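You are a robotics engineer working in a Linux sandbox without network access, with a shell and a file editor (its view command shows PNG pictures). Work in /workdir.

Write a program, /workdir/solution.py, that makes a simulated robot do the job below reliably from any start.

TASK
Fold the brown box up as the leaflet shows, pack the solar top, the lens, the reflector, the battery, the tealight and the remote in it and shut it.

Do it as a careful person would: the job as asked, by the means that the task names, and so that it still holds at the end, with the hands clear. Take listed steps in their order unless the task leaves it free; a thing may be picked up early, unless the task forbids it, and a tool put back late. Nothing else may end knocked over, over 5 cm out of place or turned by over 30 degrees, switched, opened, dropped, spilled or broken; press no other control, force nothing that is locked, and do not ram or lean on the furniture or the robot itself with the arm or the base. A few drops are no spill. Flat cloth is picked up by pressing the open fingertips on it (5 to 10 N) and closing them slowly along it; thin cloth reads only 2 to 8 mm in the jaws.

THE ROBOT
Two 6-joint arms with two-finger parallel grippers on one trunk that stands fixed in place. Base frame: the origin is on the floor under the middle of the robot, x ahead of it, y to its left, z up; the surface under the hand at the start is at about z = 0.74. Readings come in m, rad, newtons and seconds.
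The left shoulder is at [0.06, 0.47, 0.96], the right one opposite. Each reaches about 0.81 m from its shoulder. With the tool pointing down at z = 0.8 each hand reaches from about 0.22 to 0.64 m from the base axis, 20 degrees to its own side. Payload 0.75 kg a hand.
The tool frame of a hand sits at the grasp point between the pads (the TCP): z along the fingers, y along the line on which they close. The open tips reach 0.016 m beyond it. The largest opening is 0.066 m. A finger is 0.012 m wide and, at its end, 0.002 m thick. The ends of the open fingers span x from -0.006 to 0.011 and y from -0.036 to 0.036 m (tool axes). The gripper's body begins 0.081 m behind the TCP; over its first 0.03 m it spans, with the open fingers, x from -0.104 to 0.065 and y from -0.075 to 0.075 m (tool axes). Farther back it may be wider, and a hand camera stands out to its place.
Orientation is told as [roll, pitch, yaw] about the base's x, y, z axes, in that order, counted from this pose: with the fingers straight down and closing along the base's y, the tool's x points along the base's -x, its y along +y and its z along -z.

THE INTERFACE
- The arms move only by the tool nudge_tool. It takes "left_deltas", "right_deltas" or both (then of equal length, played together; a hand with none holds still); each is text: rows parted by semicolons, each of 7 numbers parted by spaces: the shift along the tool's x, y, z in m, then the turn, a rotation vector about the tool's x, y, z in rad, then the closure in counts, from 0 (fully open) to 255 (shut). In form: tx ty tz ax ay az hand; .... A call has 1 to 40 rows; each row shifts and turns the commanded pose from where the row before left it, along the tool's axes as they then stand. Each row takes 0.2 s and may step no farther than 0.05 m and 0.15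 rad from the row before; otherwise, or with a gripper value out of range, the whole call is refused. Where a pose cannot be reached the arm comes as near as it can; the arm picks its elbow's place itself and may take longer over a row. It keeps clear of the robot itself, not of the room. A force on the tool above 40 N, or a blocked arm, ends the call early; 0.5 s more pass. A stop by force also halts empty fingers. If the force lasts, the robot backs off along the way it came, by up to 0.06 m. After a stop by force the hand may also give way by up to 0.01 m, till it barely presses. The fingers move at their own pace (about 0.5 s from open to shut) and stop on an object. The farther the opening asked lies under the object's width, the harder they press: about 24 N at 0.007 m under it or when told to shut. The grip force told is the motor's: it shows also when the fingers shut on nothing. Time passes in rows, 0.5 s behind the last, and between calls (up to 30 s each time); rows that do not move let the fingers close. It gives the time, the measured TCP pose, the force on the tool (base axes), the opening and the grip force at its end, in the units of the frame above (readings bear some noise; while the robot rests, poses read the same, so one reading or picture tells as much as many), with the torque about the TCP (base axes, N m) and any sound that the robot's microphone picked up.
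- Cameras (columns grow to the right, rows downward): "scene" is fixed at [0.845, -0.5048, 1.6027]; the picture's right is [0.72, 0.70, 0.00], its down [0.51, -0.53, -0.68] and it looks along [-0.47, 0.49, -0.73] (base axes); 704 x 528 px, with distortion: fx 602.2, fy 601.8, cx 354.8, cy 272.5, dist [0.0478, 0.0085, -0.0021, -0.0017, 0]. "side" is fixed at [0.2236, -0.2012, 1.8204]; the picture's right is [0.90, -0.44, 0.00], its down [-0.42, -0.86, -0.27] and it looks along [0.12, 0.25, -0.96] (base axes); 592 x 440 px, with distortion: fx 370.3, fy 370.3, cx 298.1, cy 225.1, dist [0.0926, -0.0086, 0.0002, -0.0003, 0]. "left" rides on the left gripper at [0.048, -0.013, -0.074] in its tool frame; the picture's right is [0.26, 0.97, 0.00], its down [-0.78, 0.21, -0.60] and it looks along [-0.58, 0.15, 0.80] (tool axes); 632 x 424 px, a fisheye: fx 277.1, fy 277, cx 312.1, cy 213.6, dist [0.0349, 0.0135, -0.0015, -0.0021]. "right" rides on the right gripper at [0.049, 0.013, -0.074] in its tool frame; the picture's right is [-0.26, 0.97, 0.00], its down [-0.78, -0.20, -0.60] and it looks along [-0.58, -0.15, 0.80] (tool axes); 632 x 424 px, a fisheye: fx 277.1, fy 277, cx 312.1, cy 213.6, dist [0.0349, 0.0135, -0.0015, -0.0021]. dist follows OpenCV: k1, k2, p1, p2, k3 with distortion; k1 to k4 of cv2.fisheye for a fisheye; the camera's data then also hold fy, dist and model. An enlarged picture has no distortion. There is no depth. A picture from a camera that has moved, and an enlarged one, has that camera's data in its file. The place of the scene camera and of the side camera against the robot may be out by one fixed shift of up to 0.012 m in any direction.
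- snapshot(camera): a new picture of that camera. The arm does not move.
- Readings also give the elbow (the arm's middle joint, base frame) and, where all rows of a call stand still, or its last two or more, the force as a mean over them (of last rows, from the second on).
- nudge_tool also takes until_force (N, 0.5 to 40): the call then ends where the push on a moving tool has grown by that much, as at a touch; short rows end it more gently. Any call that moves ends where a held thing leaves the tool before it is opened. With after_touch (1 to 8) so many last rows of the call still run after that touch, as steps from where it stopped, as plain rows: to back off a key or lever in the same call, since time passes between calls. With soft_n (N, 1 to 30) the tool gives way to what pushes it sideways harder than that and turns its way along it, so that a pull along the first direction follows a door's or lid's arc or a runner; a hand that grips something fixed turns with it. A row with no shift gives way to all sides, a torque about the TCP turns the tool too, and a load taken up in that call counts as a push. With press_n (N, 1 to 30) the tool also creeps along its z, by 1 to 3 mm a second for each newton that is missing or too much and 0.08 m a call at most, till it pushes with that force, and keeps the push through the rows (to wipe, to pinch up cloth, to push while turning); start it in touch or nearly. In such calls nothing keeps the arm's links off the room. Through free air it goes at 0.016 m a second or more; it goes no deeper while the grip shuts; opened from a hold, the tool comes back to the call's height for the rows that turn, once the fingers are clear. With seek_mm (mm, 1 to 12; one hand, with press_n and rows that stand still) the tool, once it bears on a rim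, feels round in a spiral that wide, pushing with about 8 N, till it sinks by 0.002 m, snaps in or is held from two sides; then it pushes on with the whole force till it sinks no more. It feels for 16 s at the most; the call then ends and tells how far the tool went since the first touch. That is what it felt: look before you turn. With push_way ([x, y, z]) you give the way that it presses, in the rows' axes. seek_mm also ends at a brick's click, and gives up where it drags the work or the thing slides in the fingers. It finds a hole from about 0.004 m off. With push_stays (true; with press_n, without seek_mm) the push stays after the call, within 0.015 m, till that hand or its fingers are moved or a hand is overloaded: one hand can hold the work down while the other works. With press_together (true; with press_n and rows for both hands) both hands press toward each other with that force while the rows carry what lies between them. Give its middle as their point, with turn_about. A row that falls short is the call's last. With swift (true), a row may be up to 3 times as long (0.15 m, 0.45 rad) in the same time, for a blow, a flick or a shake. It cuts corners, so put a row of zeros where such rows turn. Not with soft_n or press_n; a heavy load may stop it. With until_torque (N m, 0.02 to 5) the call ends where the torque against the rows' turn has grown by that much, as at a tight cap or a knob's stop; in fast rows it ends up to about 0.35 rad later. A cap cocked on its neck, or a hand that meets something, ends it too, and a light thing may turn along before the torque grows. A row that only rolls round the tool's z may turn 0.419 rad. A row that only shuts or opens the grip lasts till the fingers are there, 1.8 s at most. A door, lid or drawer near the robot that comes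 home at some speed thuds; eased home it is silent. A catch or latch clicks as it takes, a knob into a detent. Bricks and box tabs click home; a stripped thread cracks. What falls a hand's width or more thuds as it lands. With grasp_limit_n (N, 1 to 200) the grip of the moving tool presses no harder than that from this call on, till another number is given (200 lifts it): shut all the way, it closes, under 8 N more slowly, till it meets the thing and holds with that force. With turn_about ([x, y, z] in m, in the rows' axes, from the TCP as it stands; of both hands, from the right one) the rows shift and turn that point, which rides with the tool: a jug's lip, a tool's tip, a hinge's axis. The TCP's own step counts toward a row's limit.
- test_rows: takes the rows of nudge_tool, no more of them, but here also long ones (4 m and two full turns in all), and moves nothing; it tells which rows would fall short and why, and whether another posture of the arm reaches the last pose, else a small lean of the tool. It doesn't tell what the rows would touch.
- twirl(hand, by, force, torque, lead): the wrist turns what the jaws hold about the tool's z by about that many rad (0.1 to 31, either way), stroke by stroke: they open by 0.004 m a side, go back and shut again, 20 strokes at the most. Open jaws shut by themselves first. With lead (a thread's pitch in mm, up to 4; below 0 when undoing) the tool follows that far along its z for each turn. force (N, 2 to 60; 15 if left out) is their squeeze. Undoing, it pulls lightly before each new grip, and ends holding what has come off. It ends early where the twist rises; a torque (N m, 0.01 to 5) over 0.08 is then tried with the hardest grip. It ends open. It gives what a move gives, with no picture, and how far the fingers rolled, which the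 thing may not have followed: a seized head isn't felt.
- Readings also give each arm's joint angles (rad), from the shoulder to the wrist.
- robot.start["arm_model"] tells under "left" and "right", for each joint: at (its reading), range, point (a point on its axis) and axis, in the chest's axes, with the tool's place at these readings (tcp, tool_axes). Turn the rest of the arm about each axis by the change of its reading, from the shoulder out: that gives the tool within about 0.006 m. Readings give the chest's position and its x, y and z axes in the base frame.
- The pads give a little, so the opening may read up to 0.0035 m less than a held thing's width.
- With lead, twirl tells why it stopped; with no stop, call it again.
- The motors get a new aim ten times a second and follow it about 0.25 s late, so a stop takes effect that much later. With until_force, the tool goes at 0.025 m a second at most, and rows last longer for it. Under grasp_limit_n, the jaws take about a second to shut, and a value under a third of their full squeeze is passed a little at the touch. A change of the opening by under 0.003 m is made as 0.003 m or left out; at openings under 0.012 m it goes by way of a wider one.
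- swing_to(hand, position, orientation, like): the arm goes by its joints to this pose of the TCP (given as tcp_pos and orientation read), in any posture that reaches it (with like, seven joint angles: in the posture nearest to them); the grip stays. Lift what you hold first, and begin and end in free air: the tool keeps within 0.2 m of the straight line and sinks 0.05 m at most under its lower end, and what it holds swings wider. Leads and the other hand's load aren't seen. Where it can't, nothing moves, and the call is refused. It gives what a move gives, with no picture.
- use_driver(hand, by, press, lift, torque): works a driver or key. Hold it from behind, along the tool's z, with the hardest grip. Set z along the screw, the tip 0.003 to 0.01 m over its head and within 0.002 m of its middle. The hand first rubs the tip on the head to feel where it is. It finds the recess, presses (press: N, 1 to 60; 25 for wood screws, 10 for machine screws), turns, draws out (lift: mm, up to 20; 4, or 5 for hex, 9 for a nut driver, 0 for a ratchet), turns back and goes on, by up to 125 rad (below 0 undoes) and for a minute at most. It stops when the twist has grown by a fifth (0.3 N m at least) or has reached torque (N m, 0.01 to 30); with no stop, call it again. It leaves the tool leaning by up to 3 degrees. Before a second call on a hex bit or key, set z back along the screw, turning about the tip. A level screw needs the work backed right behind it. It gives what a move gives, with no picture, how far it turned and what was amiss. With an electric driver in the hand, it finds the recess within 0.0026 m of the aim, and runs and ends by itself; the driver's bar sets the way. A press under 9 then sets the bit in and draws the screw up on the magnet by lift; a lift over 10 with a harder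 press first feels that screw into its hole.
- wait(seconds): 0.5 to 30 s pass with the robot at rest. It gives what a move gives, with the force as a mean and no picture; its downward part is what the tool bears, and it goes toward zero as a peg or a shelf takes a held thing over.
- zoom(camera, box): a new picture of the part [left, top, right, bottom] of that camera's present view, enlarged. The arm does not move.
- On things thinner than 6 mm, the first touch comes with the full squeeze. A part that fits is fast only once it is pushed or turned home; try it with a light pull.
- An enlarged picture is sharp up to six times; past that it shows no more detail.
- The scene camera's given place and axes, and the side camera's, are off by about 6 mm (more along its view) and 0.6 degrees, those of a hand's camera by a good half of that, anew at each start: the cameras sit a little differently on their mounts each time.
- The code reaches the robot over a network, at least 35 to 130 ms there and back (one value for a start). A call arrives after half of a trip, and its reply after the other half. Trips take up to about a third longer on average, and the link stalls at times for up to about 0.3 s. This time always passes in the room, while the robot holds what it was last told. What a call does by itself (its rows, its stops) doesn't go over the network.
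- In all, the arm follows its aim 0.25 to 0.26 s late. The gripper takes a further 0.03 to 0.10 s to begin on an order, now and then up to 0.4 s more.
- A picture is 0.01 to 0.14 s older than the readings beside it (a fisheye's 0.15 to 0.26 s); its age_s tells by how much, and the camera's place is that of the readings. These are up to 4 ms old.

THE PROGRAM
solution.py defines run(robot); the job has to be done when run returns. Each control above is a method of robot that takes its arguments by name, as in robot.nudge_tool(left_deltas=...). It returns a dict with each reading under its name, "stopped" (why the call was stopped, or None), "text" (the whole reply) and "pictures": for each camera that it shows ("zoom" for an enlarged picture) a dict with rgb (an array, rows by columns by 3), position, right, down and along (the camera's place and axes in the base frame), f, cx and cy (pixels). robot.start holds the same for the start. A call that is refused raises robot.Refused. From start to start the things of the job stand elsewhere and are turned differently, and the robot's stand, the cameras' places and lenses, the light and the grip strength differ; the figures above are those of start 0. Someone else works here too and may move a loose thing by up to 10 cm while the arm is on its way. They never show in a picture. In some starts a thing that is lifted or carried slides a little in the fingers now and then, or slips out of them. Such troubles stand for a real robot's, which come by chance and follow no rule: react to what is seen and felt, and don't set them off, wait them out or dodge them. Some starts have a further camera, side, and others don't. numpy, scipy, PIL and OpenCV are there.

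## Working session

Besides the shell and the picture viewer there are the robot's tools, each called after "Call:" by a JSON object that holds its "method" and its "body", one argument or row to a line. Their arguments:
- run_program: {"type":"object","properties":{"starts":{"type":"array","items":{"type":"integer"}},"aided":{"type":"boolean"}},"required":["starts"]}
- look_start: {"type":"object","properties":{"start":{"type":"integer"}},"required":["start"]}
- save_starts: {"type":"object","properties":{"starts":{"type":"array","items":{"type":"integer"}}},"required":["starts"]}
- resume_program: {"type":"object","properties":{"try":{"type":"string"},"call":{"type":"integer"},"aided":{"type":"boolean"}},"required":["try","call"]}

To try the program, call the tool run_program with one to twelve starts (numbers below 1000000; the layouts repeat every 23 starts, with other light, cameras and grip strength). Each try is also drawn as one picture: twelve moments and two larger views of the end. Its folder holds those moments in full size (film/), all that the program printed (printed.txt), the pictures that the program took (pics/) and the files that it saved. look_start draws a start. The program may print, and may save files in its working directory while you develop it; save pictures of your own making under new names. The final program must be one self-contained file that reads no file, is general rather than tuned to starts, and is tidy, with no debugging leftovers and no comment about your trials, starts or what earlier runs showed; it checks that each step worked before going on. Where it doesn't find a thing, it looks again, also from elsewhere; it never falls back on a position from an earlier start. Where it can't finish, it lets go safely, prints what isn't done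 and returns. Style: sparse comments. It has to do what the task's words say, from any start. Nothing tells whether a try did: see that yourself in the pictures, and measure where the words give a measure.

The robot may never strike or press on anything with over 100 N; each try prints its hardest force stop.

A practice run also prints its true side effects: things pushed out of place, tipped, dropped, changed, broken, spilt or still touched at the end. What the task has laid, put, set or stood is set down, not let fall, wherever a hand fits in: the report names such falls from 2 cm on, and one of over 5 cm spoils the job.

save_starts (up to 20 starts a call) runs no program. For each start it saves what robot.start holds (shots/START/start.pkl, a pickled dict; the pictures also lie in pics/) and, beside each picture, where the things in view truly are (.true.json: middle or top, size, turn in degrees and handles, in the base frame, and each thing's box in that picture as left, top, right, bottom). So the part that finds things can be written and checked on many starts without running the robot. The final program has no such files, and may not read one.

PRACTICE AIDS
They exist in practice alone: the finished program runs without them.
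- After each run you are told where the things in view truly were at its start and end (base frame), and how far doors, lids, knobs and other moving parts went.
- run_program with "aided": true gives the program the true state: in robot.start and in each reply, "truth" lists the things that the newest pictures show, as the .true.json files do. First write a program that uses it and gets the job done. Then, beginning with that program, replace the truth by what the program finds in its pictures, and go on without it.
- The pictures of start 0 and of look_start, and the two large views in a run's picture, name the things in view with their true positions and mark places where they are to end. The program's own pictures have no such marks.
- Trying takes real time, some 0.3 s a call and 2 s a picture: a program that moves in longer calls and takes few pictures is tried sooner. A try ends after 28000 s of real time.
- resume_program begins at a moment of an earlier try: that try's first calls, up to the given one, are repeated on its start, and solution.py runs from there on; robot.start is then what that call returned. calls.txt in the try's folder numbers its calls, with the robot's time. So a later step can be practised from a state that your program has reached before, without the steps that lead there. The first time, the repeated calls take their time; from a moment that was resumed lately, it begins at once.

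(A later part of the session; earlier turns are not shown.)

```bash
cd /workdir/dev && cat a_core.py
```

```text
import re

import cv2
import numpy as np
from scipy.ndimage import map_coordinates
from scipy.optimize import least_squares
from scipy.spatial.transform import Rotation

X, Y, Z = np.eye(3)
inv = np.linalg.inv
DOWN = np.diag([-1., 1., -1.])
UPPER_ARM, FOREARM, HAND = .3059, .3, .1998
UPPER_BEND = np.arctan2(.3, .06)
JOINT_LOW = np.array([-3.0, -1.78, .07, -3.0, -1.8, -3.0])
JOINT_HIGH = np.array([3.0, 1.2, 3.07, 3.0, 2.16, 3.0])
JOINT_FRICTION = np.array([.0035, .012, .0075, .004, .004, .004])
JOINT_STIFFNESS = np.array([110., 265., 230., 60., 80., 15.])
OPEN = .066
HAND_BODY = np.array([(x, side * y, z) for side in (-1, 1) for x, y, z in (
    (.02, .076, -.072), (-.02, .076, -.072), (.02, .076, -.1), (-.02, .076, -.1), (.065, .027, -.074), (-.104, .026, -.085))])
TABLE, CARD = .74, .003


class Trouble(Exception):
    pass


def unit(v):
    v = np.asarray(v, float)
    return v / np.linalg.norm(v)


def polar(degrees):
    return np.array([np.cos(np.radians(degrees)), 0, np.sin(np.radians(degrees))])


def pose(R=np.eye(3), p=(0, 0, 0)):
    T = np.eye(4)
    T[:3, :3], T[:3, 3] = R, p
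    return T


def shift(*p):
    return pose(p=np.hstack(p))


def rot(axis, degrees):
    return Rotation.from_rotvec(unit(axis) * np.radians(degrees)).as_matrix()


def turn(axis, degrees, about=(0, 0, 0)):
    R = rot(axis, degrees)
    return pose(R, np.asarray(about) - R @ about)


def from_vector(v):
    return pose(Rotation.from_rotvec(v[3:]).as_matrix(), v[:3])


def to_vector(T):
    return np.r_[T[:3, 3], Rotation.from_matrix(T[:3, :3]).as_rotvec()]


def apply(T, points):
    return np.asarray(points, float) @ T[:3, :3].T + T[:3, 3]


def facing(z, y):
    """Tool axes with the fingers along z, closing as nearly along y as can be."""
    z = unit(z)
    y = unit(np.asarray(y, float) - np.dot(y, z) * z)
    return np.array([np.cross(y, z), y, z]).T


def fingertip(side=0, gap=0.):
    return np.array([.006, side * gap / 2, .016])


def tool_at(R, place, point=fingertip()):
    return pose(R, np.asarray(place, float) - R @ point)


class Arm:
    """Kinematics of one arm, its calibration and the state of its joints' friction."""

    def __init__(self, name, reply):
        self.name = name
        self.shoulder = np.array(reply['arm_model'][name]['point'][1]) + reply['chest position']
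        self.signs = np.array([-1, 1, 1, -1, 1, -1]) if name == 'left' else np.ones(6)
        self.offsets, self.mount, self.eye = np.zeros(6), np.eye(4), None
        self.gap = reply[name + '_finger_gap']
        self.trim, self.astray = np.zeros(6), False
        self.read(reply)
        self.restart()

    def read(self, reply):
        self.q = np.array(reply[self.name + '_joint angles'])[[0, 1, 3, 4, 5, 6]] * self.signs
        R = Rotation.from_euler('xyz', reply[self.name + '_orientation']).as_matrix() @ DOWN
        self.reading = pose(R, reply[self.name + '_tcp_pos'])
        self.opening = reply[self.name + '_finger_gap']

    def restart(self):
        self.sent, self.aim, self.way = self.reading, self.q, np.zeros(6)

    def forward(self, q):
        rise, dip = UPPER_BEND - q[1], q[1] + q[2] - np.pi / 2
        r = UPPER_ARM * np.cos(rise) + FOREARM * np.cos(dip)
        z = UPPER_ARM * np.sin(rise) - FOREARM * np.sin(dip)
        R = (Rotation.from_euler('ZY', [q[0], dip]) * Rotation.from_euler('XYX', q[3:])).as_matrix() @ rot(Y, 90)
        return pose(R, self.shoulder + [r * np.cos(q[0]), r * np.sin(q[0]), z] + HAND * R[:, 2])

    def true(self, q):
        return self.mount @ self.forward(q + self.offsets)

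    def solve(self, T, near=None):
        """Joint readings that put the real tool at T, or None."""
        T = inv(self.mount) @ T
        w = T[:3, 3] - HAND * T[:3, 2] - self.shoulder
        r, d = np.hypot(w[0], w[1]), np.linalg.norm(w)
        if not .1 < d < UPPER_ARM + FOREARM - .003:
            return None
        waist = np.arctan2(w[1], w[0])
        rise = np.arctan2(w[2], r) + np.arccos((UPPER_ARM ** 2 + d * d - FOREARM ** 2) / (2 * UPPER_ARM * d))
        dip = -np.arctan2(w[2] - UPPER_ARM * np.sin(rise), r - UPPER_ARM * np.cos(rise))
        M = Rotation.from_euler('ZY', [waist, dip]).as_matrix().T @ T[:3, :3] @ rot(Y, -90)
        a, b, c = Rotation.from_matrix(M).as_euler('XYX')
        if near is not None and np.cos(a - near[3]) < 0:
            a, b, c = a - np.copysign(np.pi, a), -b, c - np.copysign(np.pi, c)
        q = np.array([waist, UPPER_BEND - rise, dip + np.pi / 2 - UPPER_BEND + rise, a, b, c]) - self.offsets
        return q if np.all((q > JOINT_LOW) & (q < JOINT_HIGH)) else None

    def reach(self, T, near=None):
        q = self.solve(T, near)
        if q is None:
            raise Trouble(f'the {self.name} hand cannot reach {np.round(T[:3, 3], 3)}')
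        return q

    def order(self, q):
        """The pose to command so that sag and friction leave the joints at q, but short of the robot's platform."""
        self.way = np.clip(self.way + (q - self.aim) / .001, -1, 1)
        self.aim = q
        upper, fore = UPPER_ARM * np.cos(UPPER_BEND - q[1]), FOREARM * np.sin(q[1] + q[2])
        sag = np.array([0, .004 + .045 * upper + .025 * fore, .025 * fore, 0, 0, 0])
        T = self.forward(q + JOINT_FRICTION * self.way - sag + self.trim)
        x, _, z = apply(T, HAND_BODY).T
        return shift(max(0, *np.interp(z, [.825, .87, .9], [.174, .16, 0]) - x), 0, 0) @ T

    def pushing(self, T, force, point=fingertip()):
        """The pose to aim at so that the point of a tool held up at T pushes with that force."""
        q = self.reach(T)
        J = np.array([apply(self.true(q + e * 1e-5), point) - apply(T, point) for e in np.eye(6)]) / 1e-5
        return self.true(q + J @ force / JOINT_STIFFNESS)

    @property
    def now(self):
        return self.true(self.q)

    @property
    def goal(self):
        return self.true(self.aim)

    def tip(self, side=0):
        return apply(self.now, fingertip(side, self.opening))


class Rig:
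    def __init__(self, robot):
        self.robot, self.clicks = robot, 0
        self.left, self.right = self.arms = [Arm(name, robot.start) for name in ('left', 'right')]

    def call(self, control, **arguments):
        reply = getattr(self.robot, control)(**arguments)
        self.clicks += ' '.join(re.findall(r'heard:.*', reply['text'])).count('click')
        for arm in self.arms:
            arm.read(reply)
            arm.astray |= bool(reply['stopped']) or f'{arm.name} hand out of reach' in reply['text']
        return reply

    def swing(self, arm, T):
        q = arm.reach(T)
        sent = arm.order(q)
        angles = Rotation.from_matrix(sent[:3, :3] @ DOWN).as_euler('xyz')
        like = np.insert(q * arm.signs, 2, 0)
        self.call('swing_to', hand=arm.name, position=sent[:3, 3].tolist(), orientation=angles.tolist(), like=like.tolist())
        arm.sent, arm.astray = sent, False

    def move(self, ways, step=.03, **options):
        """Takes each arm through its waypoints: poses, or (pose, gap) pairs. False where a force stopped it."""
        ways = {arm: [w if isinstance(w, tuple) else (w, None) for w in way] for arm, way in ways.items()}
        length = max(map(len, ways.values()))
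        last = {arm: (arm.goal, arm.gap, arm.aim) for arm in ways}
        plan = {arm: [] for arm in ways}
        for i in range(length):
            targets = {arm: way[min(i, len(way) - 1)] for arm, way in ways.items()}
            moves = {arm: to_vector(inv(last[arm][0]) @ targets[arm][0]) for arm in ways}
            count = max(max(np.linalg.norm(v[:3]) / step, np.linalg.norm(v[3:]) / min(.09, step * 10)) for v in moves.values())
            count = max(1, int(np.ceil(count - .01)))
            for arm, (T, gap) in targets.items():
                start, first_gap, q = last[arm]
                gap = first_gap if gap is None else gap
                for t in np.arange(1, count + 1) / count:
                    q = arm.reach(start @ from_vector(moves[arm] * t), q)
                    plan[arm].append((q, first_gap + t * (gap - first_gap)))
                last[arm] = T, gap, q
        return self.play(plan, **options)

    def play(self, plan, **options):
        """Runs rows of (joints, gap) for each arm."""
        done, length = 0, max(map(len, plan.values()))
        while done < length:
            texts = {}
            for arm, rows in plan.items():
                lines = []
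                for q, arm.gap in rows[done:done + 40]:
                    sent = arm.order(q)
                    closure = int(np.clip(round(255 * (1 - arm.gap / OPEN)), 0, 255))
                    step = to_vector(inv(arm.sent) @ sent)
                    step /= max(1, np.linalg.norm(step[:3]) / .049, np.linalg.norm(step[3:]) / .148)
                    lines.append(' '.join(f'{v:.6f}' for v in step) + f' {closure}')
                    arm.sent = arm.sent @ from_vector(step)
                texts[arm.name + '_deltas'] = ';'.join(lines)
            stopped = self.call('nudge_tool', **texts, **options)['stopped']
            if not stopped:
                done += 40
                continue
            print('stopped:', stopped)  # note(
            for arm in plan:
                arm.restart()
            row = re.search(r'row (\d+)', stopped)
            if not (row and 'left the tool' in stopped):
                return False
            done += int(row[1])
        return True

    def travel(self, goals):
        """Takes arms through free air by their joints, each to a pose or a (pose, gap) pair."""
        goals = {arm: goal if isinstance(goal, tuple) else (goal, arm.gap) for arm, goal in goals.items()}
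        ends = {arm: arm.reach(T) for arm, (T, _) in goals.items()}
        count = max(np.abs(q - arm.aim) @ [.5, .5, .4, .25, .3, .25] for arm, q in ends.items())
        shares = np.linspace(0, 1, int(count / .04) + 3)[1:]
        plan = {arm: [(arm.aim + t * (q - arm.aim), goals[arm][1]) for t in shares] for arm, q in ends.items()}
        if not self.play(plan):
            raise Trouble('a hand met something on its way')
        for arm, (T, _) in goals.items():
            if arm.astray or np.abs(arm.q - arm.aim).max() > .04:
                print('resync', arm.name, arm.q - arm.aim)  # note(
                self.swing(arm, T)

    def settle(self, arms, tolerance=.001, tries=4):
        """In free air: corrects what the friction model left over."""
        goals = {arm: arm.goal for arm in arms}
        for _ in range(tries):
            off = [arm for arm in arms if np.linalg.norm(apply(goals[arm], fingertip()) - arm.tip()) > tolerance]
            if not off:
                return
            for arm in off:
                arm.trim = np.clip(arm.trim + .8 * (arm.aim - arm.q), -.015, .015)
                arm.aim = arm.q
            self.move({arm: [goals[arm]] for arm in off})

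    def look(self, camera, pause=.6):
        if pause:
            self.call('wait', seconds=pause)
        return self.view(self.robot.snapshot(camera=camera), camera)

    def view(self, reply, camera):
        return View(reply['pictures'][camera], camera, {arm.name: arm for arm in self.arms}.get(camera))
```

```bash
cd /workdir/dev && cat b_job.py x40.py x_dev.py
```

```text
def viewpoint(x, y, height, heading, tilt):
    return pose(rot(Z, heading) @ rot(Y, -tilt) @ DOWN, (x, y, TABLE + height))


BOX_VIEWS = [(viewpoint(-.13, .11, .2, -70, 4), viewpoint(-.14, -.3, .2, 26, 15)),
             (viewpoint(-.14, .16, .29, -71, 14), viewpoint(-.14, -.33, .29, 25, 14))]
TABLE_VIEWS = [viewpoint(.4, .42, .24, -60, 15), viewpoint(.44, .19, .28, 35, 0), viewpoint(.44, .31, .28, 35, 0), viewpoint(.31, .2, .25, -80, -5)]
CALIBRATION = [(60, 25, 0, (.36, .1, .9)), (90, 45, 0, (.40, .02, .84)), (0, 30, 10, (.3, .05, .88)), (-30, 20, -10, (.3, 0, .92)),
               (120, 35, 20, (.5, .1, .87)), (160, 30, 10, (.5, .12, .92)), (90, 10, -15, (.4, .12, .85)), (45, 10, 20, (.38, .08, .86))]
PLATFORM = shift(0, 0, TABLE), .37, 1.4, .1


class Job:
    """The steps of the task, and what is known of the box (its frame B and its creases' angles) and of the things to pack."""

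    def __init__(self, robot):
        self.rig, self.B, self.angles = Rig(robot), None, dict(FLAT)
        self.seen, self.packed, self.holding = {}, {}, None

    def find_blank(self):
        rig = self.rig
        views = [rig.view(rig.robot.start, camera) for camera in rig.robot.start['pictures']]
        self.B = search_box(views, shift(.45, 0, TABLE), FLAT, (), .24, range(0, 360, 10), .02)
        for _ in range(2):
            if self.calibrate():
                return self.survey()
        raise Trouble('the blank is not to be seen')

    def calibrate(self):
        """Looks at the flat blank from several poses, to learn where the hands and their cameras truly are."""
        rig, sightings, x, first, misfit = self.rig, [], np.zeros(39), self.B, np.inf
        aside = {arm: pose(DOWN, [.3, side * .42, TABLE + .26]) for arm, side in zip(rig.arms, (1, -1))}
        rig.travel({arm: (T, OPEN) for arm, T in aside.items()})
        for arm, side in zip(rig.arms, (1, -1)):
            for i, (heading, lean, tilt, place) in enumerate(CALIBRATION):
                R = rot(X, -side * lean) @ rot(Y, -tilt) @ rot(Z, -side * heading) @ DOWN
                T = pose(R, np.multiply(place, [1, side, 1]) - [0, .1 * (side < 0), 0])
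                rig.move({arm: [T]}) if i else rig.travel({arm: T})
                view = rig.look(arm.name)
                record(rig, [view], 'cal')  # note(
                seen = search_box([view], self.B, FLAT, (), .06, range(-12, 13, 3), .01) if i < 2 else self.B
                camera, information, count = sight_blank(view, inv(seen) @ view.T)
                if count > 40:
                    sightings.append((arm, view.q, camera, whitener(information)))
                    x, self.B, misfit = calibrate(rig.arms, sightings, first, x)
                print(arm.name, count, round(misfit, 2), 1000 * self.B[:2, 3])  # note(
            rig.move({arm: [aside[arm]]})
        return misfit < 2 and all(sum(sighting[0] is arm for sighting in sightings) > 4 for arm in rig.arms)

    def survey(self, moved=(), high=False):
        """Looks at the box with both hands' cameras, and again from elsewhere if it isn't as expected."""
        rig, views = self.rig, []
        for stands in BOX_VIEWS[::-1 if high else 1]:
            middle = np.clip(self.B[:2, 3], [.37, -.13], [.48, .22])
            rig.travel({arm: (shift(middle, 0) @ T, arm.gap if self.holding else OPEN) for arm, T in zip(rig.arms, stands)})
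            doubtful = [crease for crease in FLAT if crease not in (*FRONT[1:], 'lid')] if views else ()
            views += [rig.look('left'), rig.look('right', 0)]
            B, angles, quality = track(views, self.B, self.angles, moved, doubtful)
            report(self, views, B, angles, quality)  # note(
            if quality > .72 or high and quality > .5:
                break
        if quality < .5:
            raise Trouble('the box is not to be made out')
        self.B = B
        self.angles.update(angles)

    def until(self, what, done, act, moved=(), tries=3, needed=True):
        for attempt in range(tries):
            if done():
                return
            tag(self, what, attempt)  # note(
            act()
            self.survey(moved, 'back wall' in moved)
        if needed and not done():
            raise Trouble(what + ' did not work')

    def bring_box(self, x, y, move, distance, tries):
        G = shift(x, y, TABLE)

        def there():
            off = to_vector(inv(G) @ self.B)
            return np.linalg.norm(off[:2]) < distance and abs(np.degrees(off[5])) < 3

        def act():
            move(self.rig, self.B, G)
            self.B = self.B @ from_vector(.9 * to_vector(inv(self.B) @ G))

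        self.until('moving the box', there, act, tries=tries)

    @staticmethod
    def misread(arm):
        """By how much the robot takes that hand to be nearer to its platform than it is."""
        T = pose(DOWN, (.25, 0, .8))
        return np.clip((T - arm.forward(arm.reach(T)))[0, 3], 0, .018)

    def fold_sides(self):
        rig, angles = self.rig, self.angles
        self.bring_box(.397 + self.misread(rig.left), -.083, drag, .007, 6)
        for sx in ENDS:
            side, other = f'{ENDS[sx]} side', f'{ENDS[-sx]} side'
            self.until(f'creasing the {side}', lambda: angles[side] > 4.5, lambda: crease_side(rig, self.B, sx, angles[other] < 4.5), [side], needed=False)
        for sx in 1, -1:
            side, ears = f'{ENDS[sx]} side', [f'{ENDS[sx]} {end} ear' for end in ('front', 'back')]
            self.until(f'folding the {side} up', lambda: angles[side] > 78, lambda: fold_side(rig, self.B, sx, max(angles[side], 9), 162), [side, *ears])

    def fold_ears(self):
        self.bring_box(.392, -.089, drag, .013, 3)
        for sy, end in (1, 'front'), (-1, 'back'):
            ears = {sx: f'{ENDS[sx]} {end} ear' for sx in ENDS}

            def out():
                return {sx: self.angles[ear] for sx, ear in ears.items() if self.angles[ear] < 70}

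            self.until(f'folding the {end} ears in', lambda: not out(), lambda: fold_ears(self.rig, self.B, sy, out(), 158), list(ears.values()))

    def fold_front(self):
        rig, angles, wall = self.rig, self.angles, ['front wall']
        self.bring_box(.408 + self.misread(rig.right), -.092, drag, .009, 4)
        self.until('creasing the front wall', lambda: angles['front wall'] > 4, lambda: crease_front(rig, self.B), wall, needed=False)
        self.until('folding the front wall', lambda: angles['front wall'] > 80 and angles['wall top'] > 70, lambda: roll_front(rig, self.B), wall, 1)
        self.until('seating the tabs', lambda: rig.clicks >= 2, lambda: seat_front(rig, self.B), wall)

    def find(self, name):
        """Where an item lies: on the table, or else in the tray."""
        rig, arm = self.rig, self.rig.left
        for T in TABLE_VIEWS:
            if name in self.seen:
                return True
            rig.travel({arm: (T, OPEN)})
            view = rig.look('left')
            record(rig, [view], 'items')  # note(
            for other in set(ITEMS) - set(self.seen) - set(self.packed):
                matches = [match_item(view, ITEMS[other], shift(x, y, TABLE), .05, .002)
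                           for x in np.arange(.25, .7, .1) for y in np.arange(.12, .55, .1)]
                likeness, P = max([m for m in matches if np.abs(apply(inv(self.B), m[1][:3, 3])[:2]).max() > .12], key=lambda m: m[0])
                print('  sees', other, round(likeness, 2), P[:2, 3].round(3))  # note(
                if likeness > .54:
                    self.seen[other] = P
        if name not in self.seen:
            matches = [match_item(view, ITEMS[name], self.B @ shift(x, y, CARD), .015, .002, CARD_LOOK)
                       for x in np.arange(-.075, .08, .03) for y in np.arange(-.075, .08, .03)]
            free = [m for m in matches if all(np.linalg.norm((m[1] - Q)[:2, 3]) > .03 for Q in self.packed.values())]
            likeness, P = max(free, key=lambda m: m[0])
            if likeness > .45:
                self.seen[name] = P
        return name in self.seen

    def plan(self, name):
        item = ITEMS[name]
        others = [(P, ITEMS[n].length, ITEMS[n].width, ITEMS[n].height + .005) for n, P in {**self.seen, **self.packed}.items() if n != name]
        return plan_grasp(self.rig.left, item, self.seen[name], self.slot(name), others + tray_walls(self.B) + [PLATFORM])

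    def slot(self, name):
        return self.B @ pose(rot(Z, 90), (*ITEMS[name].slot, CARD))

    def aim_at(self, name):
        """Brings the hand just over an item, looking till it is sure of its place. Gives the poses to take and put it, or None."""
        rig, arm = self.rig, self.rig.left
        take, put = self.plan(name)
        for _ in range(4):
            hover_over(rig, arm, take, OPEN)
            view, P = rig.look('left'), self.seen[name]
            record(rig, [view], name)  # note(
            likeness, P = match_item(view, ITEMS[name], P, .03, .001, CARD_LOOK if P[2, 3] > TABLE + CARD / 2 else (0, 0, 0))
            print('  close', name, round(likeness, 2), 1000 * (P - self.seen[name])[:2, 3])  # note(
            if likeness < .45:
                break
            self.seen[name] = P
            take, put = self.plan(name)
            off = to_vector(inv(arm.goal) @ take @ shift(0, 0, -.03))
            if np.linalg.norm(off[:3]) < .008 and np.linalg.norm(off[3:]) < .2:
                return take, put
        rig.move({arm: [shift(0, 0, .07) @ arm.goal]})

    def put_in(self, name):
        rig, arm, item = self.rig, self.rig.left, ITEMS[name]
        poses = self.find(name) and self.aim_at(name)
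        self.seen.pop(name, None)
        if not poses or not grasp(rig, arm, item, poses[0]):
            return
        take, put = poses
        self.holding = item, take
        bring(rig, arm, take, put, self.B)
        if item.fills(arm.opening):
            view = rig.look('left')
            B, _, quality = fit_box([view], self.B, self.angles, spans=(.008, .005, .003, .003))
            record(rig, [view], 'over'); print('  over', round(quality, 2), 1000 * (B - self.B)[:2, 3])  # note(
            if quality < .5 or np.linalg.norm((B - self.B)[:2, 3]) > .012:
                put = inv(self.B) @ put
                self.survey()
                put = self.B @ put
                rig.travel({arm: shift(0, 0, .09) @ put})
        if item.fills(arm.opening) and set_down(rig, arm, item, put):
            self.packed[name] = self.slot(name)
        else:
            self.seen.clear()
        self.holding = None
        report_item(self, name)  # note(

    def pack(self):
        self.bring_box(.39, .02, carry, .012, 3)
        for attempt in range(4):
            for name in ITEMS:
                for _ in range(2):
                    if name not in self.packed:
                        tag(self, name, attempt)  # note(
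                        self.put_in(name)
        self.survey()
        if len(self.packed) < len(ITEMS):
            raise Trouble('could not pack the ' + ' and the '.join(set(ITEMS) - set(self.packed)))

    def fold_lid(self):
        rig, angles = self.rig, self.angles
        self.bring_box(.398, .18, carry, .012, 3)
        for sx in 1, -1:
            wing = f'{ENDS[sx]} wing'
            self.until(f'creasing the {wing}', lambda: angles[wing] > 10, lambda: raise_wing(rig, self.B, sx), [wing])
            self.until(f'folding the {wing} in', lambda: angles[wing] > 92, lambda: fold_wing(rig, self.B, sx, angles[wing], 174), [wing])
        self.until('folding the flap in', lambda: angles['flap'] > 49, lambda: fold_flap(rig, self.B, angles['flap'], 106), ['flap'])

    def shut(self):
        def act():
            raise_lid(self.rig, self.B)
            shut_lid(self.rig, self.B)
            self.angles.update({'near wing': 90, 'far wing': 90, 'flap': 88})

        self.until('shutting the lid', lambda: self.angles['back wall'] + self.angles['lid'] > 174, act, ['back wall'], 1)

    def stand_clear(self):
        """Sets down what the left hand carries, and lifts both hands away open."""
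        rig = self.rig
        if self.holding:
            item, take = self.holding
            rig.move({rig.left: [shift(0, 0, .08) @ take]})
            set_down(rig, rig.left, item, take)
        for arm in rig.arms:
            T = arm.now
            rig.move({arm: [(T, max(arm.gap, .03)), T, T @ shift(0, 0, -max(TABLE + .17 - T[2, 3], 0))]}, step=.015)
def run(robot):
    def f():
        job=Job(Spy(robot))
        job.find_blank(); job.fold_sides(); job.fold_ears(); job.fold_front(); job.pack(); job.fold_lid(); job.shut()
    guarded(f)


import pickle, os
np.set_printoptions(linewidth=200, suppress=True, precision=1)
class Spy:
    def __init__(s, robot, n=0): s.r=robot; s.n=n; s.start=robot.start; s.Refused=robot.Refused; s.truth={}; s.note(robot.start)
    def note(s, r):
        for t in r.get('truth',[]) or []: s.truth[t['name']]=t
        s.fresh={t['name'] for t in r.get('truth',[]) or []}; s.last=r
    def __getattr__(s, k):
        def f(**kw):
            r=getattr(s.r,k)(**kw); s.n+=1; s.note(r); return r
        return f
def short(n): return n[10:].replace('right','N').replace('left','F').replace(' ','').replace('front','f').replace('back','b')
def ang(g): return ' '.join(f"{short(n)}={t['now']:.1f}" for n,t in g.robot.truth.items() if 'now' in t and abs(t['now'])>.5 and n in g.robot.fresh)
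def truebox(g):
    t=g.robot.truth['brown box']; return pose(rot(Z,t['yaw']+180),[*t['centre'][:2],.74])
def tell(g,tag,*arms):
    B=inv(truebox(g)); t=g.robot.truth['brown box']; s=tag
    for a in arms:
        s+=f" {a.name[0]} tip {1000*apply(B,a.tip())} off {1000*(a.tip()-apply(a.goal,fingertip()))} F {np.round(g.robot.last[a.name+'_ft_force'])} gap {1000*a.opening:.0f}"
    print(s,'|',ang(g),'| box',t['centre'],t['yaw'],t['tilt'])
def save(g,name):
    r=g.robot; g.robot=None; pickle.dump((g,r.n),open(name+'.pkl','wb')); g.robot=r; print('saved',name,'call',r.n)
class U(pickle.Unpickler):
    def find_class(s,m,n): return globals()[n] if n in globals() and isinstance(globals()[n],type) else super().find_class(m,n)
def load(robot,path):
    d,n=pickle.load(open('/workdir/runs/'+path+'.pkl','rb'))
    def mk(o):
        if isinstance(o,dict) and '__cls' in o:
            if id(o) not in seen:
                x=seen[id(o)]=object.__new__(globals()[o['__cls']]); x.__dict__.update({k:mk(v) for k,v in o.items() if k!='__cls'})
            return seen[id(o)]
        if isinstance(o,(list,tuple)): return type(o)(mk(v) for v in o)
        if isinstance(o,dict): return {k:mk(v) for k,v in o.items()}
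        return o
    seen={}; g=mk(d); g.robot=Spy(robot,n); return g
def save(g,name):
    seen={}
    def un(o):
        if isinstance(o,Spy): return None
        if type(o).__name__ in globals() and isinstance(o,globals()[type(o).__name__]) and hasattr(o,'__dict__'):
            if id(o) not in seen:
                x=seen[id(o)]={'__cls':type(o).__name__}; x.update({k:un(v) for k,v in o.__dict__.items()})
            return seen[id(o)]
        if isinstance(o,(list,tuple)): return type(o)(un(v) for v in o)
        if isinstance(o,dict): return {k:un(v) for k,v in o.items()}
        return o
    pickle.dump((un(g),g.robot.n),open(name+'.pkl','wb')); print('saved',name,'call',g.robot.n)
def aided_calibration(g):
    B=truebox(g)
    g.swing(g.right,pose(DOWN,[.3,-.45,1.0]))
    for arm,sg in ((g.left,1),(g.right,-1)):
        S=[]
        for yaw,lean,side,p in ((60,25,0,(.36,.1,.9)),(90,45,0,(.40,.02,.84)),(0,30,10,(.3,.05,.88)),(-30,20,-10,(.3,0,.92)),(120,35,20,(.5,.1,.87)),(160,30,10,(.5,.12,.92)),(90,10,-15,(.4,.12,.85)),(45,10,20,(.38,.08,.86))):
            R=rot(X,-sg*lean)@rot(Y,-side)@rot(Z,-sg*yaw)@DOWN
            T=pose(R,np.array(p)*[1,sg,1]+[0,-.1*(sg<0),0])
            if S: g.move({arm:[T]})
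            else: g.swing(arm,T)
            v=g.look(arm.name); C,H,n=sight_blank(v,inv(B)@v.T)
            e=to_vector(inv(v.T)@B@C)
            if n>40: S.append((v.q,B@C,whitener(H))); r=calibrate(arm,S)
            print(arm.name,n,1000*e,round((r**2).sum()))
        g.move({arm:[pose(DOWN,[.3,sg*.4,1.0])]})
        print(1000*arm.offsets,1000*to_vector(inv(arm.first_eye)@arm.eye))
def state(g): b=g.robot.truth['brown box']; return f"{ang(g)} box {b['centre'][:2]} {b['yaw']}"+(f" tilt {b['tilt']}" if b['tilt'] else '')
ARMLOG=[]
_read=Arm.read
def _logread(s,r):
    _read(s,r)
    if hasattr(s,'sent'): ARMLOG.append((s.name,s.sent,s.q,s.reading,r[s.name+'_ft_force'],r[s.name+'_ft_torque'],s.way))
Arm.read=_logread
def savelog(): pickle.dump(ARMLOG,open('armlog.pkl','wb'))
import re
def note(g,text,only=''):
    b=g.robot.truth['brown box']
    print(text,*[w for w in ang(g).split() if re.search(only,w) and abs(float(w.split('=')[1]))>1],b['centre'][:2],b['yaw'],*(['tilt',b['tilt']] if b['tilt'] else []))
SEEN=set()
_call=Rig.call
def _hear(g,c,**k):
    r=_call(g,c,**k)
    for l in r.get('text','').split('\n'):
        if re.search('sound|click|thud|heard',l,re.I): print('HEARD',l[:150])
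        elif l.strip() and not re.match(r'(left|right)_|clock|chest',l):
            key=re.sub(r'[-\d.]+','#',l)
            if key not in SEEN or re.search('short|clear|near',l): SEEN.add(key); print('TEXT',g.robot.n,c,l[:260])
    return r
Rig.call=_hear
def trueitem(g,n):
    t=g.robot.truth[n]; return pose(rot(Z,t['yaw']),[*t['centre'][:2],.74])
def where(g,*names):
    B=inv(truebox(g)); print(*[f"{n} {1000*apply(B,g.robot.truth['brown box '+n]['centre'])} {g.robot.truth['brown box '+n]['now']}" for n in names if 'brown box '+n in g.robot.fresh])

PARTS={'right':'near','left':'far','lid wing':'wing','lid flap':'flap'}
def partname(n):
    n=n[10:]
    for a,b in PARTS.items(): n=n.replace(a,b)
    return n
HINGES=[f'{e} {p}' for e in ('near','far') for p in ('side','front ear','back ear','wing')]+['front wall','wall top','inner wall','back wall','lid','flap']
LOG=[]; TAG=['']; LOUD=[]
def record(g,views,what):
    LOG.append(dict(tag=TAG[0],what=what,n=g.robot.n,truth=dict(g.robot.truth),fresh=set(g.robot.fresh),
        views=[dict(name=v.name,png=cv2.imencode('.png',v.rgb)[1],T=v.T,q=v.q,tool=v.arm.now,gap=v.arm.opening,focal=v.focal,centre=v.centre,dist=v.dist,model=v.model) for v in views]))
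def glance(g,arm,what): record(g,[g.look(arm.name)],what)
def aided_survey(job,views):
    g=job.rig; record(g,views,'survey'); job.B=truebox(g); old=dict(job.angles)
    for n,t in g.robot.truth.items():
        if 'now' in t and n.startswith('brown box'): job.angles[partname(n)]=t['now']
    b=g.robot.truth['brown box']
    print('  ->',*[f'{n}={a:.0f}' for n,a in job.angles.items() if abs(a-old[n])>2],b['centre'][:2],round((b['yaw']+360)%360-180),file=OUT)
import sys,io
OUT=io.StringIO()
def tag(job,what,attempt):
    TAG[0]=what; print('##',what,attempt,'call',job.rig.robot.n); print(what,attempt or '',end='',file=OUT); save(job,f'c{job.rig.robot.n}',job.rig)
def save(o,name,g=None):
    seen={}; g=g or o
    def un(o):
        if isinstance(o,Spy): return None
        if type(o).__name__ in globals() and isinstance(o,globals()[type(o).__name__]) and hasattr(o,'__dict__') and not isinstance(o,np.ndarray):
            if id(o) not in seen:
                x=seen[id(o)]={'__cls':type(o).__name__}; x.update({k:un(v) for k,v in o.__dict__.items()})
            return seen[id(o)]
        if isinstance(o,(list,tuple)): return type(o)(un(v) for v in o)
        if isinstance(o,dict): return {k:un(v) for k,v in o.items()}
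        return o
    pickle.dump((un(o),g.robot.n),open(name+'.pkl','wb'))
def loadjob(robot,path):
    job=load(robot,path); job.rig.robot=job.robot; del job.robot
    for a in job.rig.arms: a.__dict__.setdefault('braced',None)
    return job
_note=Spy.note
def _jump(s,r):
    for t in r.get('truth',[]) or []:
        o=s.truth.get(t['name'])
        if o and t['name'] in getattr(s,'fresh',()) and (t['name'] in ITEMS or t['name']=='brown box'):
            d=np.linalg.norm(np.subtract(o['centre'],t['centre'])[:2]); near=min(np.linalg.norm(np.subtract(r.get(h+'_tcp_pos',[0,0,0]),t['centre'])) for h in ('left','right'))
            if d>.015 and not re.search('moving|placing',TAG[0]) and (near>.05): print('JUMP',t['name'],s.n,o['centre'],t['centre'],round(near,3),file=OUT)
    _note(s,r)
Spy.note=_jump
def finish(short=True):
    pickle.dump(LOG,open('log.pkl','wb')); open('out.txt','w').write(OUT.getvalue())
import builtins
VERBOSE=io.StringIO()
def print(*a,file=None,**k):
    builtins.print(*a,file=VERBOSE,**k)
    if file is not None: builtins.print(*a,file=file,**k)
def guarded(f):
    import traceback
    try: f(); end='DONE'
    except Exception as e: print(traceback.format_exc()); end=f'FAILED {TAG[0]}: {e!r}'
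    finish(); open('verbose.txt','w').write(VERBOSE.getvalue()); builtins.print(end)

def report(job,views,B,angles,q):
    g=job.rig; record(g,views,'survey'); LOG[-1].update(B=B,angles=angles,B0=job.B,angles0=dict(job.angles))
    v=to_vector(inv(truebox(g))@B); T=job.__dict__.setdefault('truth',dict(FLAT)); old=dict(T); out=[]
    for n,t in g.robot.truth.items():
        if 'now' in t and n.startswith('brown box') and n in g.robot.fresh:
            k=partname(n); T[k]=t['now']
    for k in FLAT:
        if abs(T[k]-old[k])>4 or abs(angles[k]-job.angles[k])>5: out.append(f"{short('brown box '+k.replace('near','right').replace('far','left'))}={angles[k]:.0f}/{T[k]:.0f}")
    print(f' q{100*q:.0f} [{1000*v[0]:.0f} {1000*v[1]:.0f} {np.degrees(v[5]):.1f}]',*out,f'@{B[0,3]:.3f},{B[1,3]:.3f},{np.degrees(to_vector(B)[5]):.0f}',file=OUT)
def report_item(job,name):
    g=job.rig; t=g.robot.truth[name]; p=1000*(apply(inv(truebox(g)),t['centre'])-[*ITEMS[name].slot,0])
    print(f"({p[0]:.0f} {p[1]:.0f} {p[2]:.0f}{' tilt %s'%t['tilt'] if t['tilt'] else ''}{'' if name in job.packed else ' LOST'}) ",end='',file=OUT)
def felt(arm,point):
    q=arm.q; J=np.array([apply(arm.true(q+e*1e-5),point)-apply(arm.true(q),point) for e in np.eye(6)])/1e-5
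    W=np.array([1,1,1,1,1,.3])/np.array([.4,3,1.7,.25,.3,.06])
    return np.linalg.lstsq(J*W[:,None],JOINT_STIFFNESS*(arm.aim-q)*W,rcond=None)[0]
```

```bash
cd /workdir/dev && sed -n 1,260p a_fold.py
```

```text
def corner(side=0, gap=0.):
    """The fingertip's corner that is lowest when the hand leans towards its camera."""
    return np.array([.011, side * gap / 2, .016])


def hinge(x, y, heading):
    """A crease's frame on the flat blank: x runs out along the flap, z up."""
    return pose(rot(Z, heading), (x, y, CARD / 2))


def stance(arm, H, lean, tilt=0):
    """Tool axes that close along H's x, point back along it by tilt and lean to the shoulder; and which finger is outermost."""
    side = np.sign((arm.shoulder - H[:3, 3]) @ H[:3, 1])
    return H[:3, :3] @ rot(Y, tilt) @ rot(X, -side * lean) @ rot(Z, -side * 90) @ DOWN, side


class Hold:
    """One hand that pins the card to the table."""

    def __init__(self, rig, arm, B, spot, lean=35, force=20, hover=.005):
        self.rig, self.arm, self.force, self.hover = rig, arm, force, hover
        self.T = tool_at(stance(arm, B, lean)[0], apply(B, [*spot, CARD]), corner())
        rig.travel({arm: (shift(0, 0, .09) @ self.T, .012)})
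        rig.move({arm: [shift(0, 0, hover) @ self.T]}, step=.02)
        rig.settle([arm], .002)

    def against(self, push):
        return self.arm.pushing(self.T, -.45 * push * [1, 1, 0] - self.force * Z, corner())

    def press(self):
        self.rig.move({self.arm: [self.against(0 * Z)]}, step=.005)
        return self

    def release(self, height=.09):
        self.rig.move({self.arm: [shift(0, 0, self.hover) @ self.T]}, step=.008)
        self.rig.move({self.arm: [shift(0, 0, height) @ self.T]})


class Fold:
    """One hand that pushes a flap over, from where its rim stands a little off the table."""

    def __init__(self, rig, arm, H, reach, start, lean=35, tilt=8):
        self.rig, self.arm, self.H, self.reach, self.start = rig, arm, H, reach, start
        self.R, self.side = stance(arm, H, lean, tilt)
        self.slope, self.depth, self.floor = 83 - tilt, .008 if tilt < 20 else .01, 0

    def hover(self):
        self.rig.travel({self.arm: (shift(0, 0, .09) @ self.tool(self.start, .008 * X), self.gap(self.start))})
        return self

    def touch(self):
        self.rig.move({self.arm: [self.tool(self.start, .008 * X)]}, step=.015)
        self.rig.settle([self.arm], .0015)
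        self.rig.move({self.arm: [self.tool(self.start)]}, step=.004)
        return self

    def gap(self, angle):
        return np.interp(angle, [30, 60, 110, 150], [OPEN, .025, .025, .014])

    def point(self, angle):
        return corner(self.side, self.gap(angle))

    def place(self, angle):
        edge, face = self.reach * polar(angle) - CARD / 2 * polar(angle + 90), polar(max(angle, self.slope))
        return edge - face * min(self.depth, (edge[2] - self.floor) / face[2])

    def tool(self, angle, off=0 * X):
        return tool_at(self.R, apply(self.H, self.place(angle) + off), self.point(angle))

    def push(self, hold, top, dwell=4):
        rig, arm, bias, angle = self.rig, self.arm, 0 * X, self.start
        for goal in [*np.arange(angle + 2, top - 3, 10), top, top, top]:
            ways = {arm: [], hold.arm: []}
            for angle in (angle + goal) / 2, goal:
                way = polar(max(angle + 90, self.slope + 85))
                force = self.H[:3, :3] @ way * (min(2.5 + .135 * angle, 7) if self.slope > 60 else 7) / (way @ polar(angle + 90))
                ways[arm].append((arm.pushing(self.tool(angle, bias), force, self.point(angle)), self.gap(angle)))
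                ways[hold.arm].append(hold.against(force))
            if not rig.move(ways, step=.005):
                break
            if goal == top:
                rig.call('wait', seconds=dwell)
            miss = apply(inv(self.H) @ arm.now, self.point(angle)) - self.place(angle)
            bias = bias - .6 * miss
            note(rig, f' a {angle} e {1000*miss@polar(angle):.1f} {1000*miss@polar(angle+90):.1f} b {1000*bias@polar(angle):.1f} {1000*bias@polar(angle+90):.1f}', 'side|wing|flap')
        back = [self.tool(a) for a in np.arange(angle, .5 * top, -10)] + [self.tool(.5 * top, .008 * X)]
        rig.move({arm: back + [shift(0, 0, .05) @ back[-1]], hold.arm: [hold.against(0 * Z)]}, step=.008)


def drag(rig, B, G):
    """Presses both hands on the flat blank and slides it towards G."""
    spots = {rig.left: (0, .13), rig.right: (.02, -.2)}

    def tool(arm, share, z=CARD):
        place = apply(B @ from_vector(share * to_vector(inv(B) @ G)), [*spots[arm], z])
        return tool_at(stance(arm, shift(B[:3, 3]), 25)[0], place, corner())

    force = {arm: 4 * unit((tool(arm, 1) - tool(arm, 0))[:3, 3]) - 12 * Z for arm in spots}
    rig.travel({arm: (tool(arm, 0, .07), .02) for arm in spots})
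    rig.move({arm: [tool(arm, 0, .008)] for arm in spots}, step=.015)
    rig.settle(rig.arms, .002)
    rig.move({arm: [arm.pushing(tool(arm, 0), -12 * Z, corner())] for arm in spots}, step=.005)
    rig.move({arm: [arm.pushing(tool(arm, t), force[arm], corner()) for t in (.1, .5, 1.3, 1.3)] for arm in spots}, step=.008)
    rig.move({arm: [shift(0, 0, .004) @ arm.now, shift(0, 0, .07) @ arm.now] for arm in spots}, step=.01)


def crease_side(rig, B, sx, flat, top=40):
    """Pins one side and lifts the blank by its other edge, which leaves the pinned side a little raised."""
    holder, arm = rig.arms[::-sx]
    H, reach = B @ hinge(sx * .1015, -.015, 90 + 90 * sx), .253
    hold = Hold(rig, holder, B, (sx * .122, -.015), 32).press()
    R, side = stance(arm, H, 32, 12 if flat else 8)
    point, squeeze = corner(side, OPEN), 11 if flat else 6

    def push(*steps, step=.003):
        forces = [H[:3, :3] @ force for _, force in steps]
        rig.move({arm: [arm.pushing(tool_at(R, apply(H, place), point), force, point) for (place, _), force in zip(steps, forces)],
                  holder: [hold.against(force) for force in forces]}, step=step)
        return apply(inv(H) @ arm.now, point)

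    def lifted(angle, share=1):
        return first + reach * (polar(angle) - X), share * ((.5 + .04 * angle) * polar(angle + 90) - squeeze * polar(angle))

    rig.travel({arm: (tool_at(R, apply(H, [reach + .008, 0, .07]), point), OPEN)})
    rig.move({arm: [tool_at(R, apply(H, [reach + .007, 0, .005]), point)]}, step=.01)
    rig.settle([arm], .002)
    floor = push(([reach + .005, 0, -CARD / 2], -(5 if flat else 1) * Z))[2]
    first = push(([reach - .002, 0, floor], [-4, 0, -5] if flat else [-2, 0, 0]))
    first = push((first, [-squeeze, 0, -3 * flat]))
    note(rig, f' in {1000*first}', 'side')
    for angle in range(10, top + 1, 10):
        miss = push(lifted(angle - 8), lifted(angle - 5), lifted(angle), step=.006) - lifted(angle)[0]
        note(rig, f' a {angle} e {1000*miss@polar(angle):.1f} {1000*miss@polar(angle+90):.1f}', 'side')
        if miss @ polar(angle) < -.012:
            break
    rig.call('wait', seconds=5)
    low = max(.5 * (angle - 15), 3)
    push(*[lifted(a, .6) for a in np.linspace(angle, low, 5)], (lifted(low)[0] + .015 * X, 0 * X), step=.01)
    rig.move({arm: [shift(0, 0, .04) @ arm.goal]})
    hold.release()


def fold_side(rig, B, sx, start, top):
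    holder, arm = rig.arms[::sx]
    hold = Hold(rig, holder, B, (-sx * .065, -.01), 33).press()
    Fold(rig, arm, B @ hinge(sx * .1015, -.005, 90 - 90 * sx), .05, start).hover().touch().push(hold, top)
    hold.release()


def fold_ears(rig, B, sy, ears, top):
    holder, arm = rig.arms[::-sy]
    hold = Hold(rig, holder, B, (0, -sy * .08), 30, 15).press()
    for sx, angle in ears.items():
        fold_ear(rig, arm, B, sx, sy, top, min(angle - 7, max(angle, 0) - 25))
    hold.release()


def crease_front(rig, B, top=42):
    """Pins the front wall and tips the tray about its crease, which leaves the wall a little raised."""
    arm, hold = rig.right, Hold(rig, rig.left, B, (0, .14)).press()
    T = pinch(rig, arm, tool_at(stance(arm, B, 25)[0], apply(B, [-.1015, -.055, .028])))

    def tipped(angle):
        tip = apply(B @ turn(X, -angle, [0, .1065, CARD / 2]) @ inv(B) @ T, fingertip())
        return tool_at(rot(B[:3, 0], -.65 * angle) @ T[:3, :3], tip)

    rig.move({arm: [arm.pushing(tipped(a), 2 * Z) for a in np.linspace(0, top, 8)]}, step=.012)
    rig.call('wait', seconds=6)
    note(rig, f'tipped gap {1000*arm.opening:.1f}', 'wall|side')
    rig.move({arm: [tipped(a) for a in np.linspace(top, 10, 6)]}, step=.012)
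    let_go(rig, arm, tipped(12))
    hold.release()


def finger_hull(R, side, gap, depth):
    """Corners of the part of a finger that lies less than depth above its tip, from the tip."""
    tip = (np.array([[x, side * (gap / 2 + y), .016] for x in (.001, .011) for y in (0, .002)]) - corner(side, gap)) @ R.T
    root = (np.array([[x, side * (gap / 2 + y), -.049] for x in (-.027, .029) for y in (.008, .027)]) - corner(side, gap)) @ R.T
    return np.vstack([tip, tip + (root - tip) * ((depth - tip[:, 2:]) / (root - tip)[:, 2:])])


def fold_ear(rig, arm, B, sx, sy, top=158, start=-25):
    """Swings an ear of an upright side inwards, pushing low on it so that the side stays up."""
    pivot = np.array([sx * .1015, sy * .103, 0])
    R, side = stance(arm, B @ hinge(*pivot[:2], 90 - 90 * sx), 35 if sx == sy == 1 else 25)
    point = corner(side, OPEN)

    def push(angle):
        return np.array([-sx * np.cos(np.radians(angle)), -sy * np.sin(np.radians(angle)), 0])

    def place(angle, clear=0):
        along = np.array([-sx * np.sin(np.radians(angle)), sy * np.cos(np.radians(angle)), 0])
        height = np.interp(angle, [60, 120], [.012, .028])
        hull = finger_hull(B[:3, :3].T @ R, side, OPEN, .048 - height)
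        reaches = hull @ push(angle)
        touch = np.average(hull, 0, np.exp(reaches / .002))
        return pivot + (.043 - touch @ along) * along - (reaches.max() + CARD / 2 + clear) * push(angle) + height * Z

    def tool(angle, clear=0, off=0 * X):
        return tool_at(R, apply(B, place(angle, clear) + off), point)

    rig.travel({arm: (shift(0, 0, .07) @ tool(start, .008), OPEN)})
    rig.move({arm: [tool(start, .008)]}, step=.015)
    rig.settle([arm], .002)
    bias, angle = 0 * X, start
    for goal in [*np.arange(20, top - 5, 30), top, top, top]:
        angles = np.linspace(angle, goal, 4)[1:]
        rig.move({arm: [arm.pushing(tool(a, 0, bias), B[:3, :3] @ push(a) * np.clip(a / 20, 0, 2), point) for a in angles]}, step=.006)
        angle = goal
        if goal == top:
            rig.call('wait', seconds=3)
        miss = apply(inv(B) @ arm.now, point) - place(angle)
        bias = bias - .6 * miss
        note(rig, f' a {angle} e {1000*miss}', ('N' if sx<0 else 'F')+'('+('f' if sy>0 else 'b')+'ear|side)')
        if np.linalg.norm(miss) > .01:
            break
    back = [tool(a) for a in np.arange(angle, 80, -10)] + [tool(80, .004)]
    rig.move({arm: back + [shift(0, 0, .06) @ back[-1]]}, step=.01)


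def roll_front(rig, B):
    """Raises the front wall and rolls the inner wall down over the ears with one finger, while the other comes to back the wall."""
    arm, H = rig.left, B @ hinge(-.01, .1065, 90)
    hold = Hold(rig, rig.right, B, (.055, -.005), 38).press()
    stages = np.array([(8, 0, 0), (40, 11, 9), (90, 11, 9), (90, 13, 12), (90, 100, 13), (90, 90, 90)])

    def place(angle):
        wall, top, _ = (np.interp(angle, stages.sum(1), column) for column in stages.T)
        edge = .051 * polar(wall) + .007 * polar(wall + top) + .049 * polar(angle) - CARD / 2 * polar(angle + 90)
        face = polar(max(angle, 84))
        return edge - face * (min(.012, edge[2] / face[2]) if angle < 90 else np.interp(angle, [215, 240], [.012, .005]))

    def grip(angle):
        tilt = np.interp(angle, [140, 160, 180, 200, 230], [32, 25, 12, 0, -7])
        R, outer = stance(arm, H, np.interp(angle, [40, 160], [0, 25]), tilt)
        backing = (np.interp(angle, [160, 190, 230], [.014, .002, -.001]) - place(max(angle, 160))[0]) / np.cos(np.radians(tilt))
        gap = backing * np.interp(angle, [70, 130], [0, 1])
        return R, corner(-outer, gap + np.interp(angle, [150, 200], [.004, 0])), gap

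    def tool(angle, off=0 * X):
        R, point, _ = grip(angle)
        return tool_at(R, apply(H, place(angle) + off), point)

    rig.travel({arm: (shift(0, 0, .09) @ tool(8, .01 * X), 0)})
    rig.move({arm: [tool(8, .01 * X)]}, step=.015)
    rig.settle([arm], .0015)
    rig.move({arm: [tool(8)]}, step=.004)
    bias, angle = 0 * X, 8
    for goal in range(15, 241, 15):
        ways = {arm: [], hold.arm: []}
        for angle in np.linspace(angle, goal, 4)[1:]:
            way = polar(max(angle + 90, 155))
            force = way * np.interp(angle, [8, 50, 110, 115, 200, 210], [1.5, 3.5, 3.5, 7, 8, 9]) / (way @ polar(angle + 90))
            force = H[:3, :3] @ np.minimum(force, [0, 0, np.inf])
            ways[arm].append((arm.pushing(tool(angle, bias), force, grip(angle)[1]), grip(angle)[2]))
            ways[hold.arm].append(hold.against(force))
        if not rig.move(ways, step=.006):
            break
```

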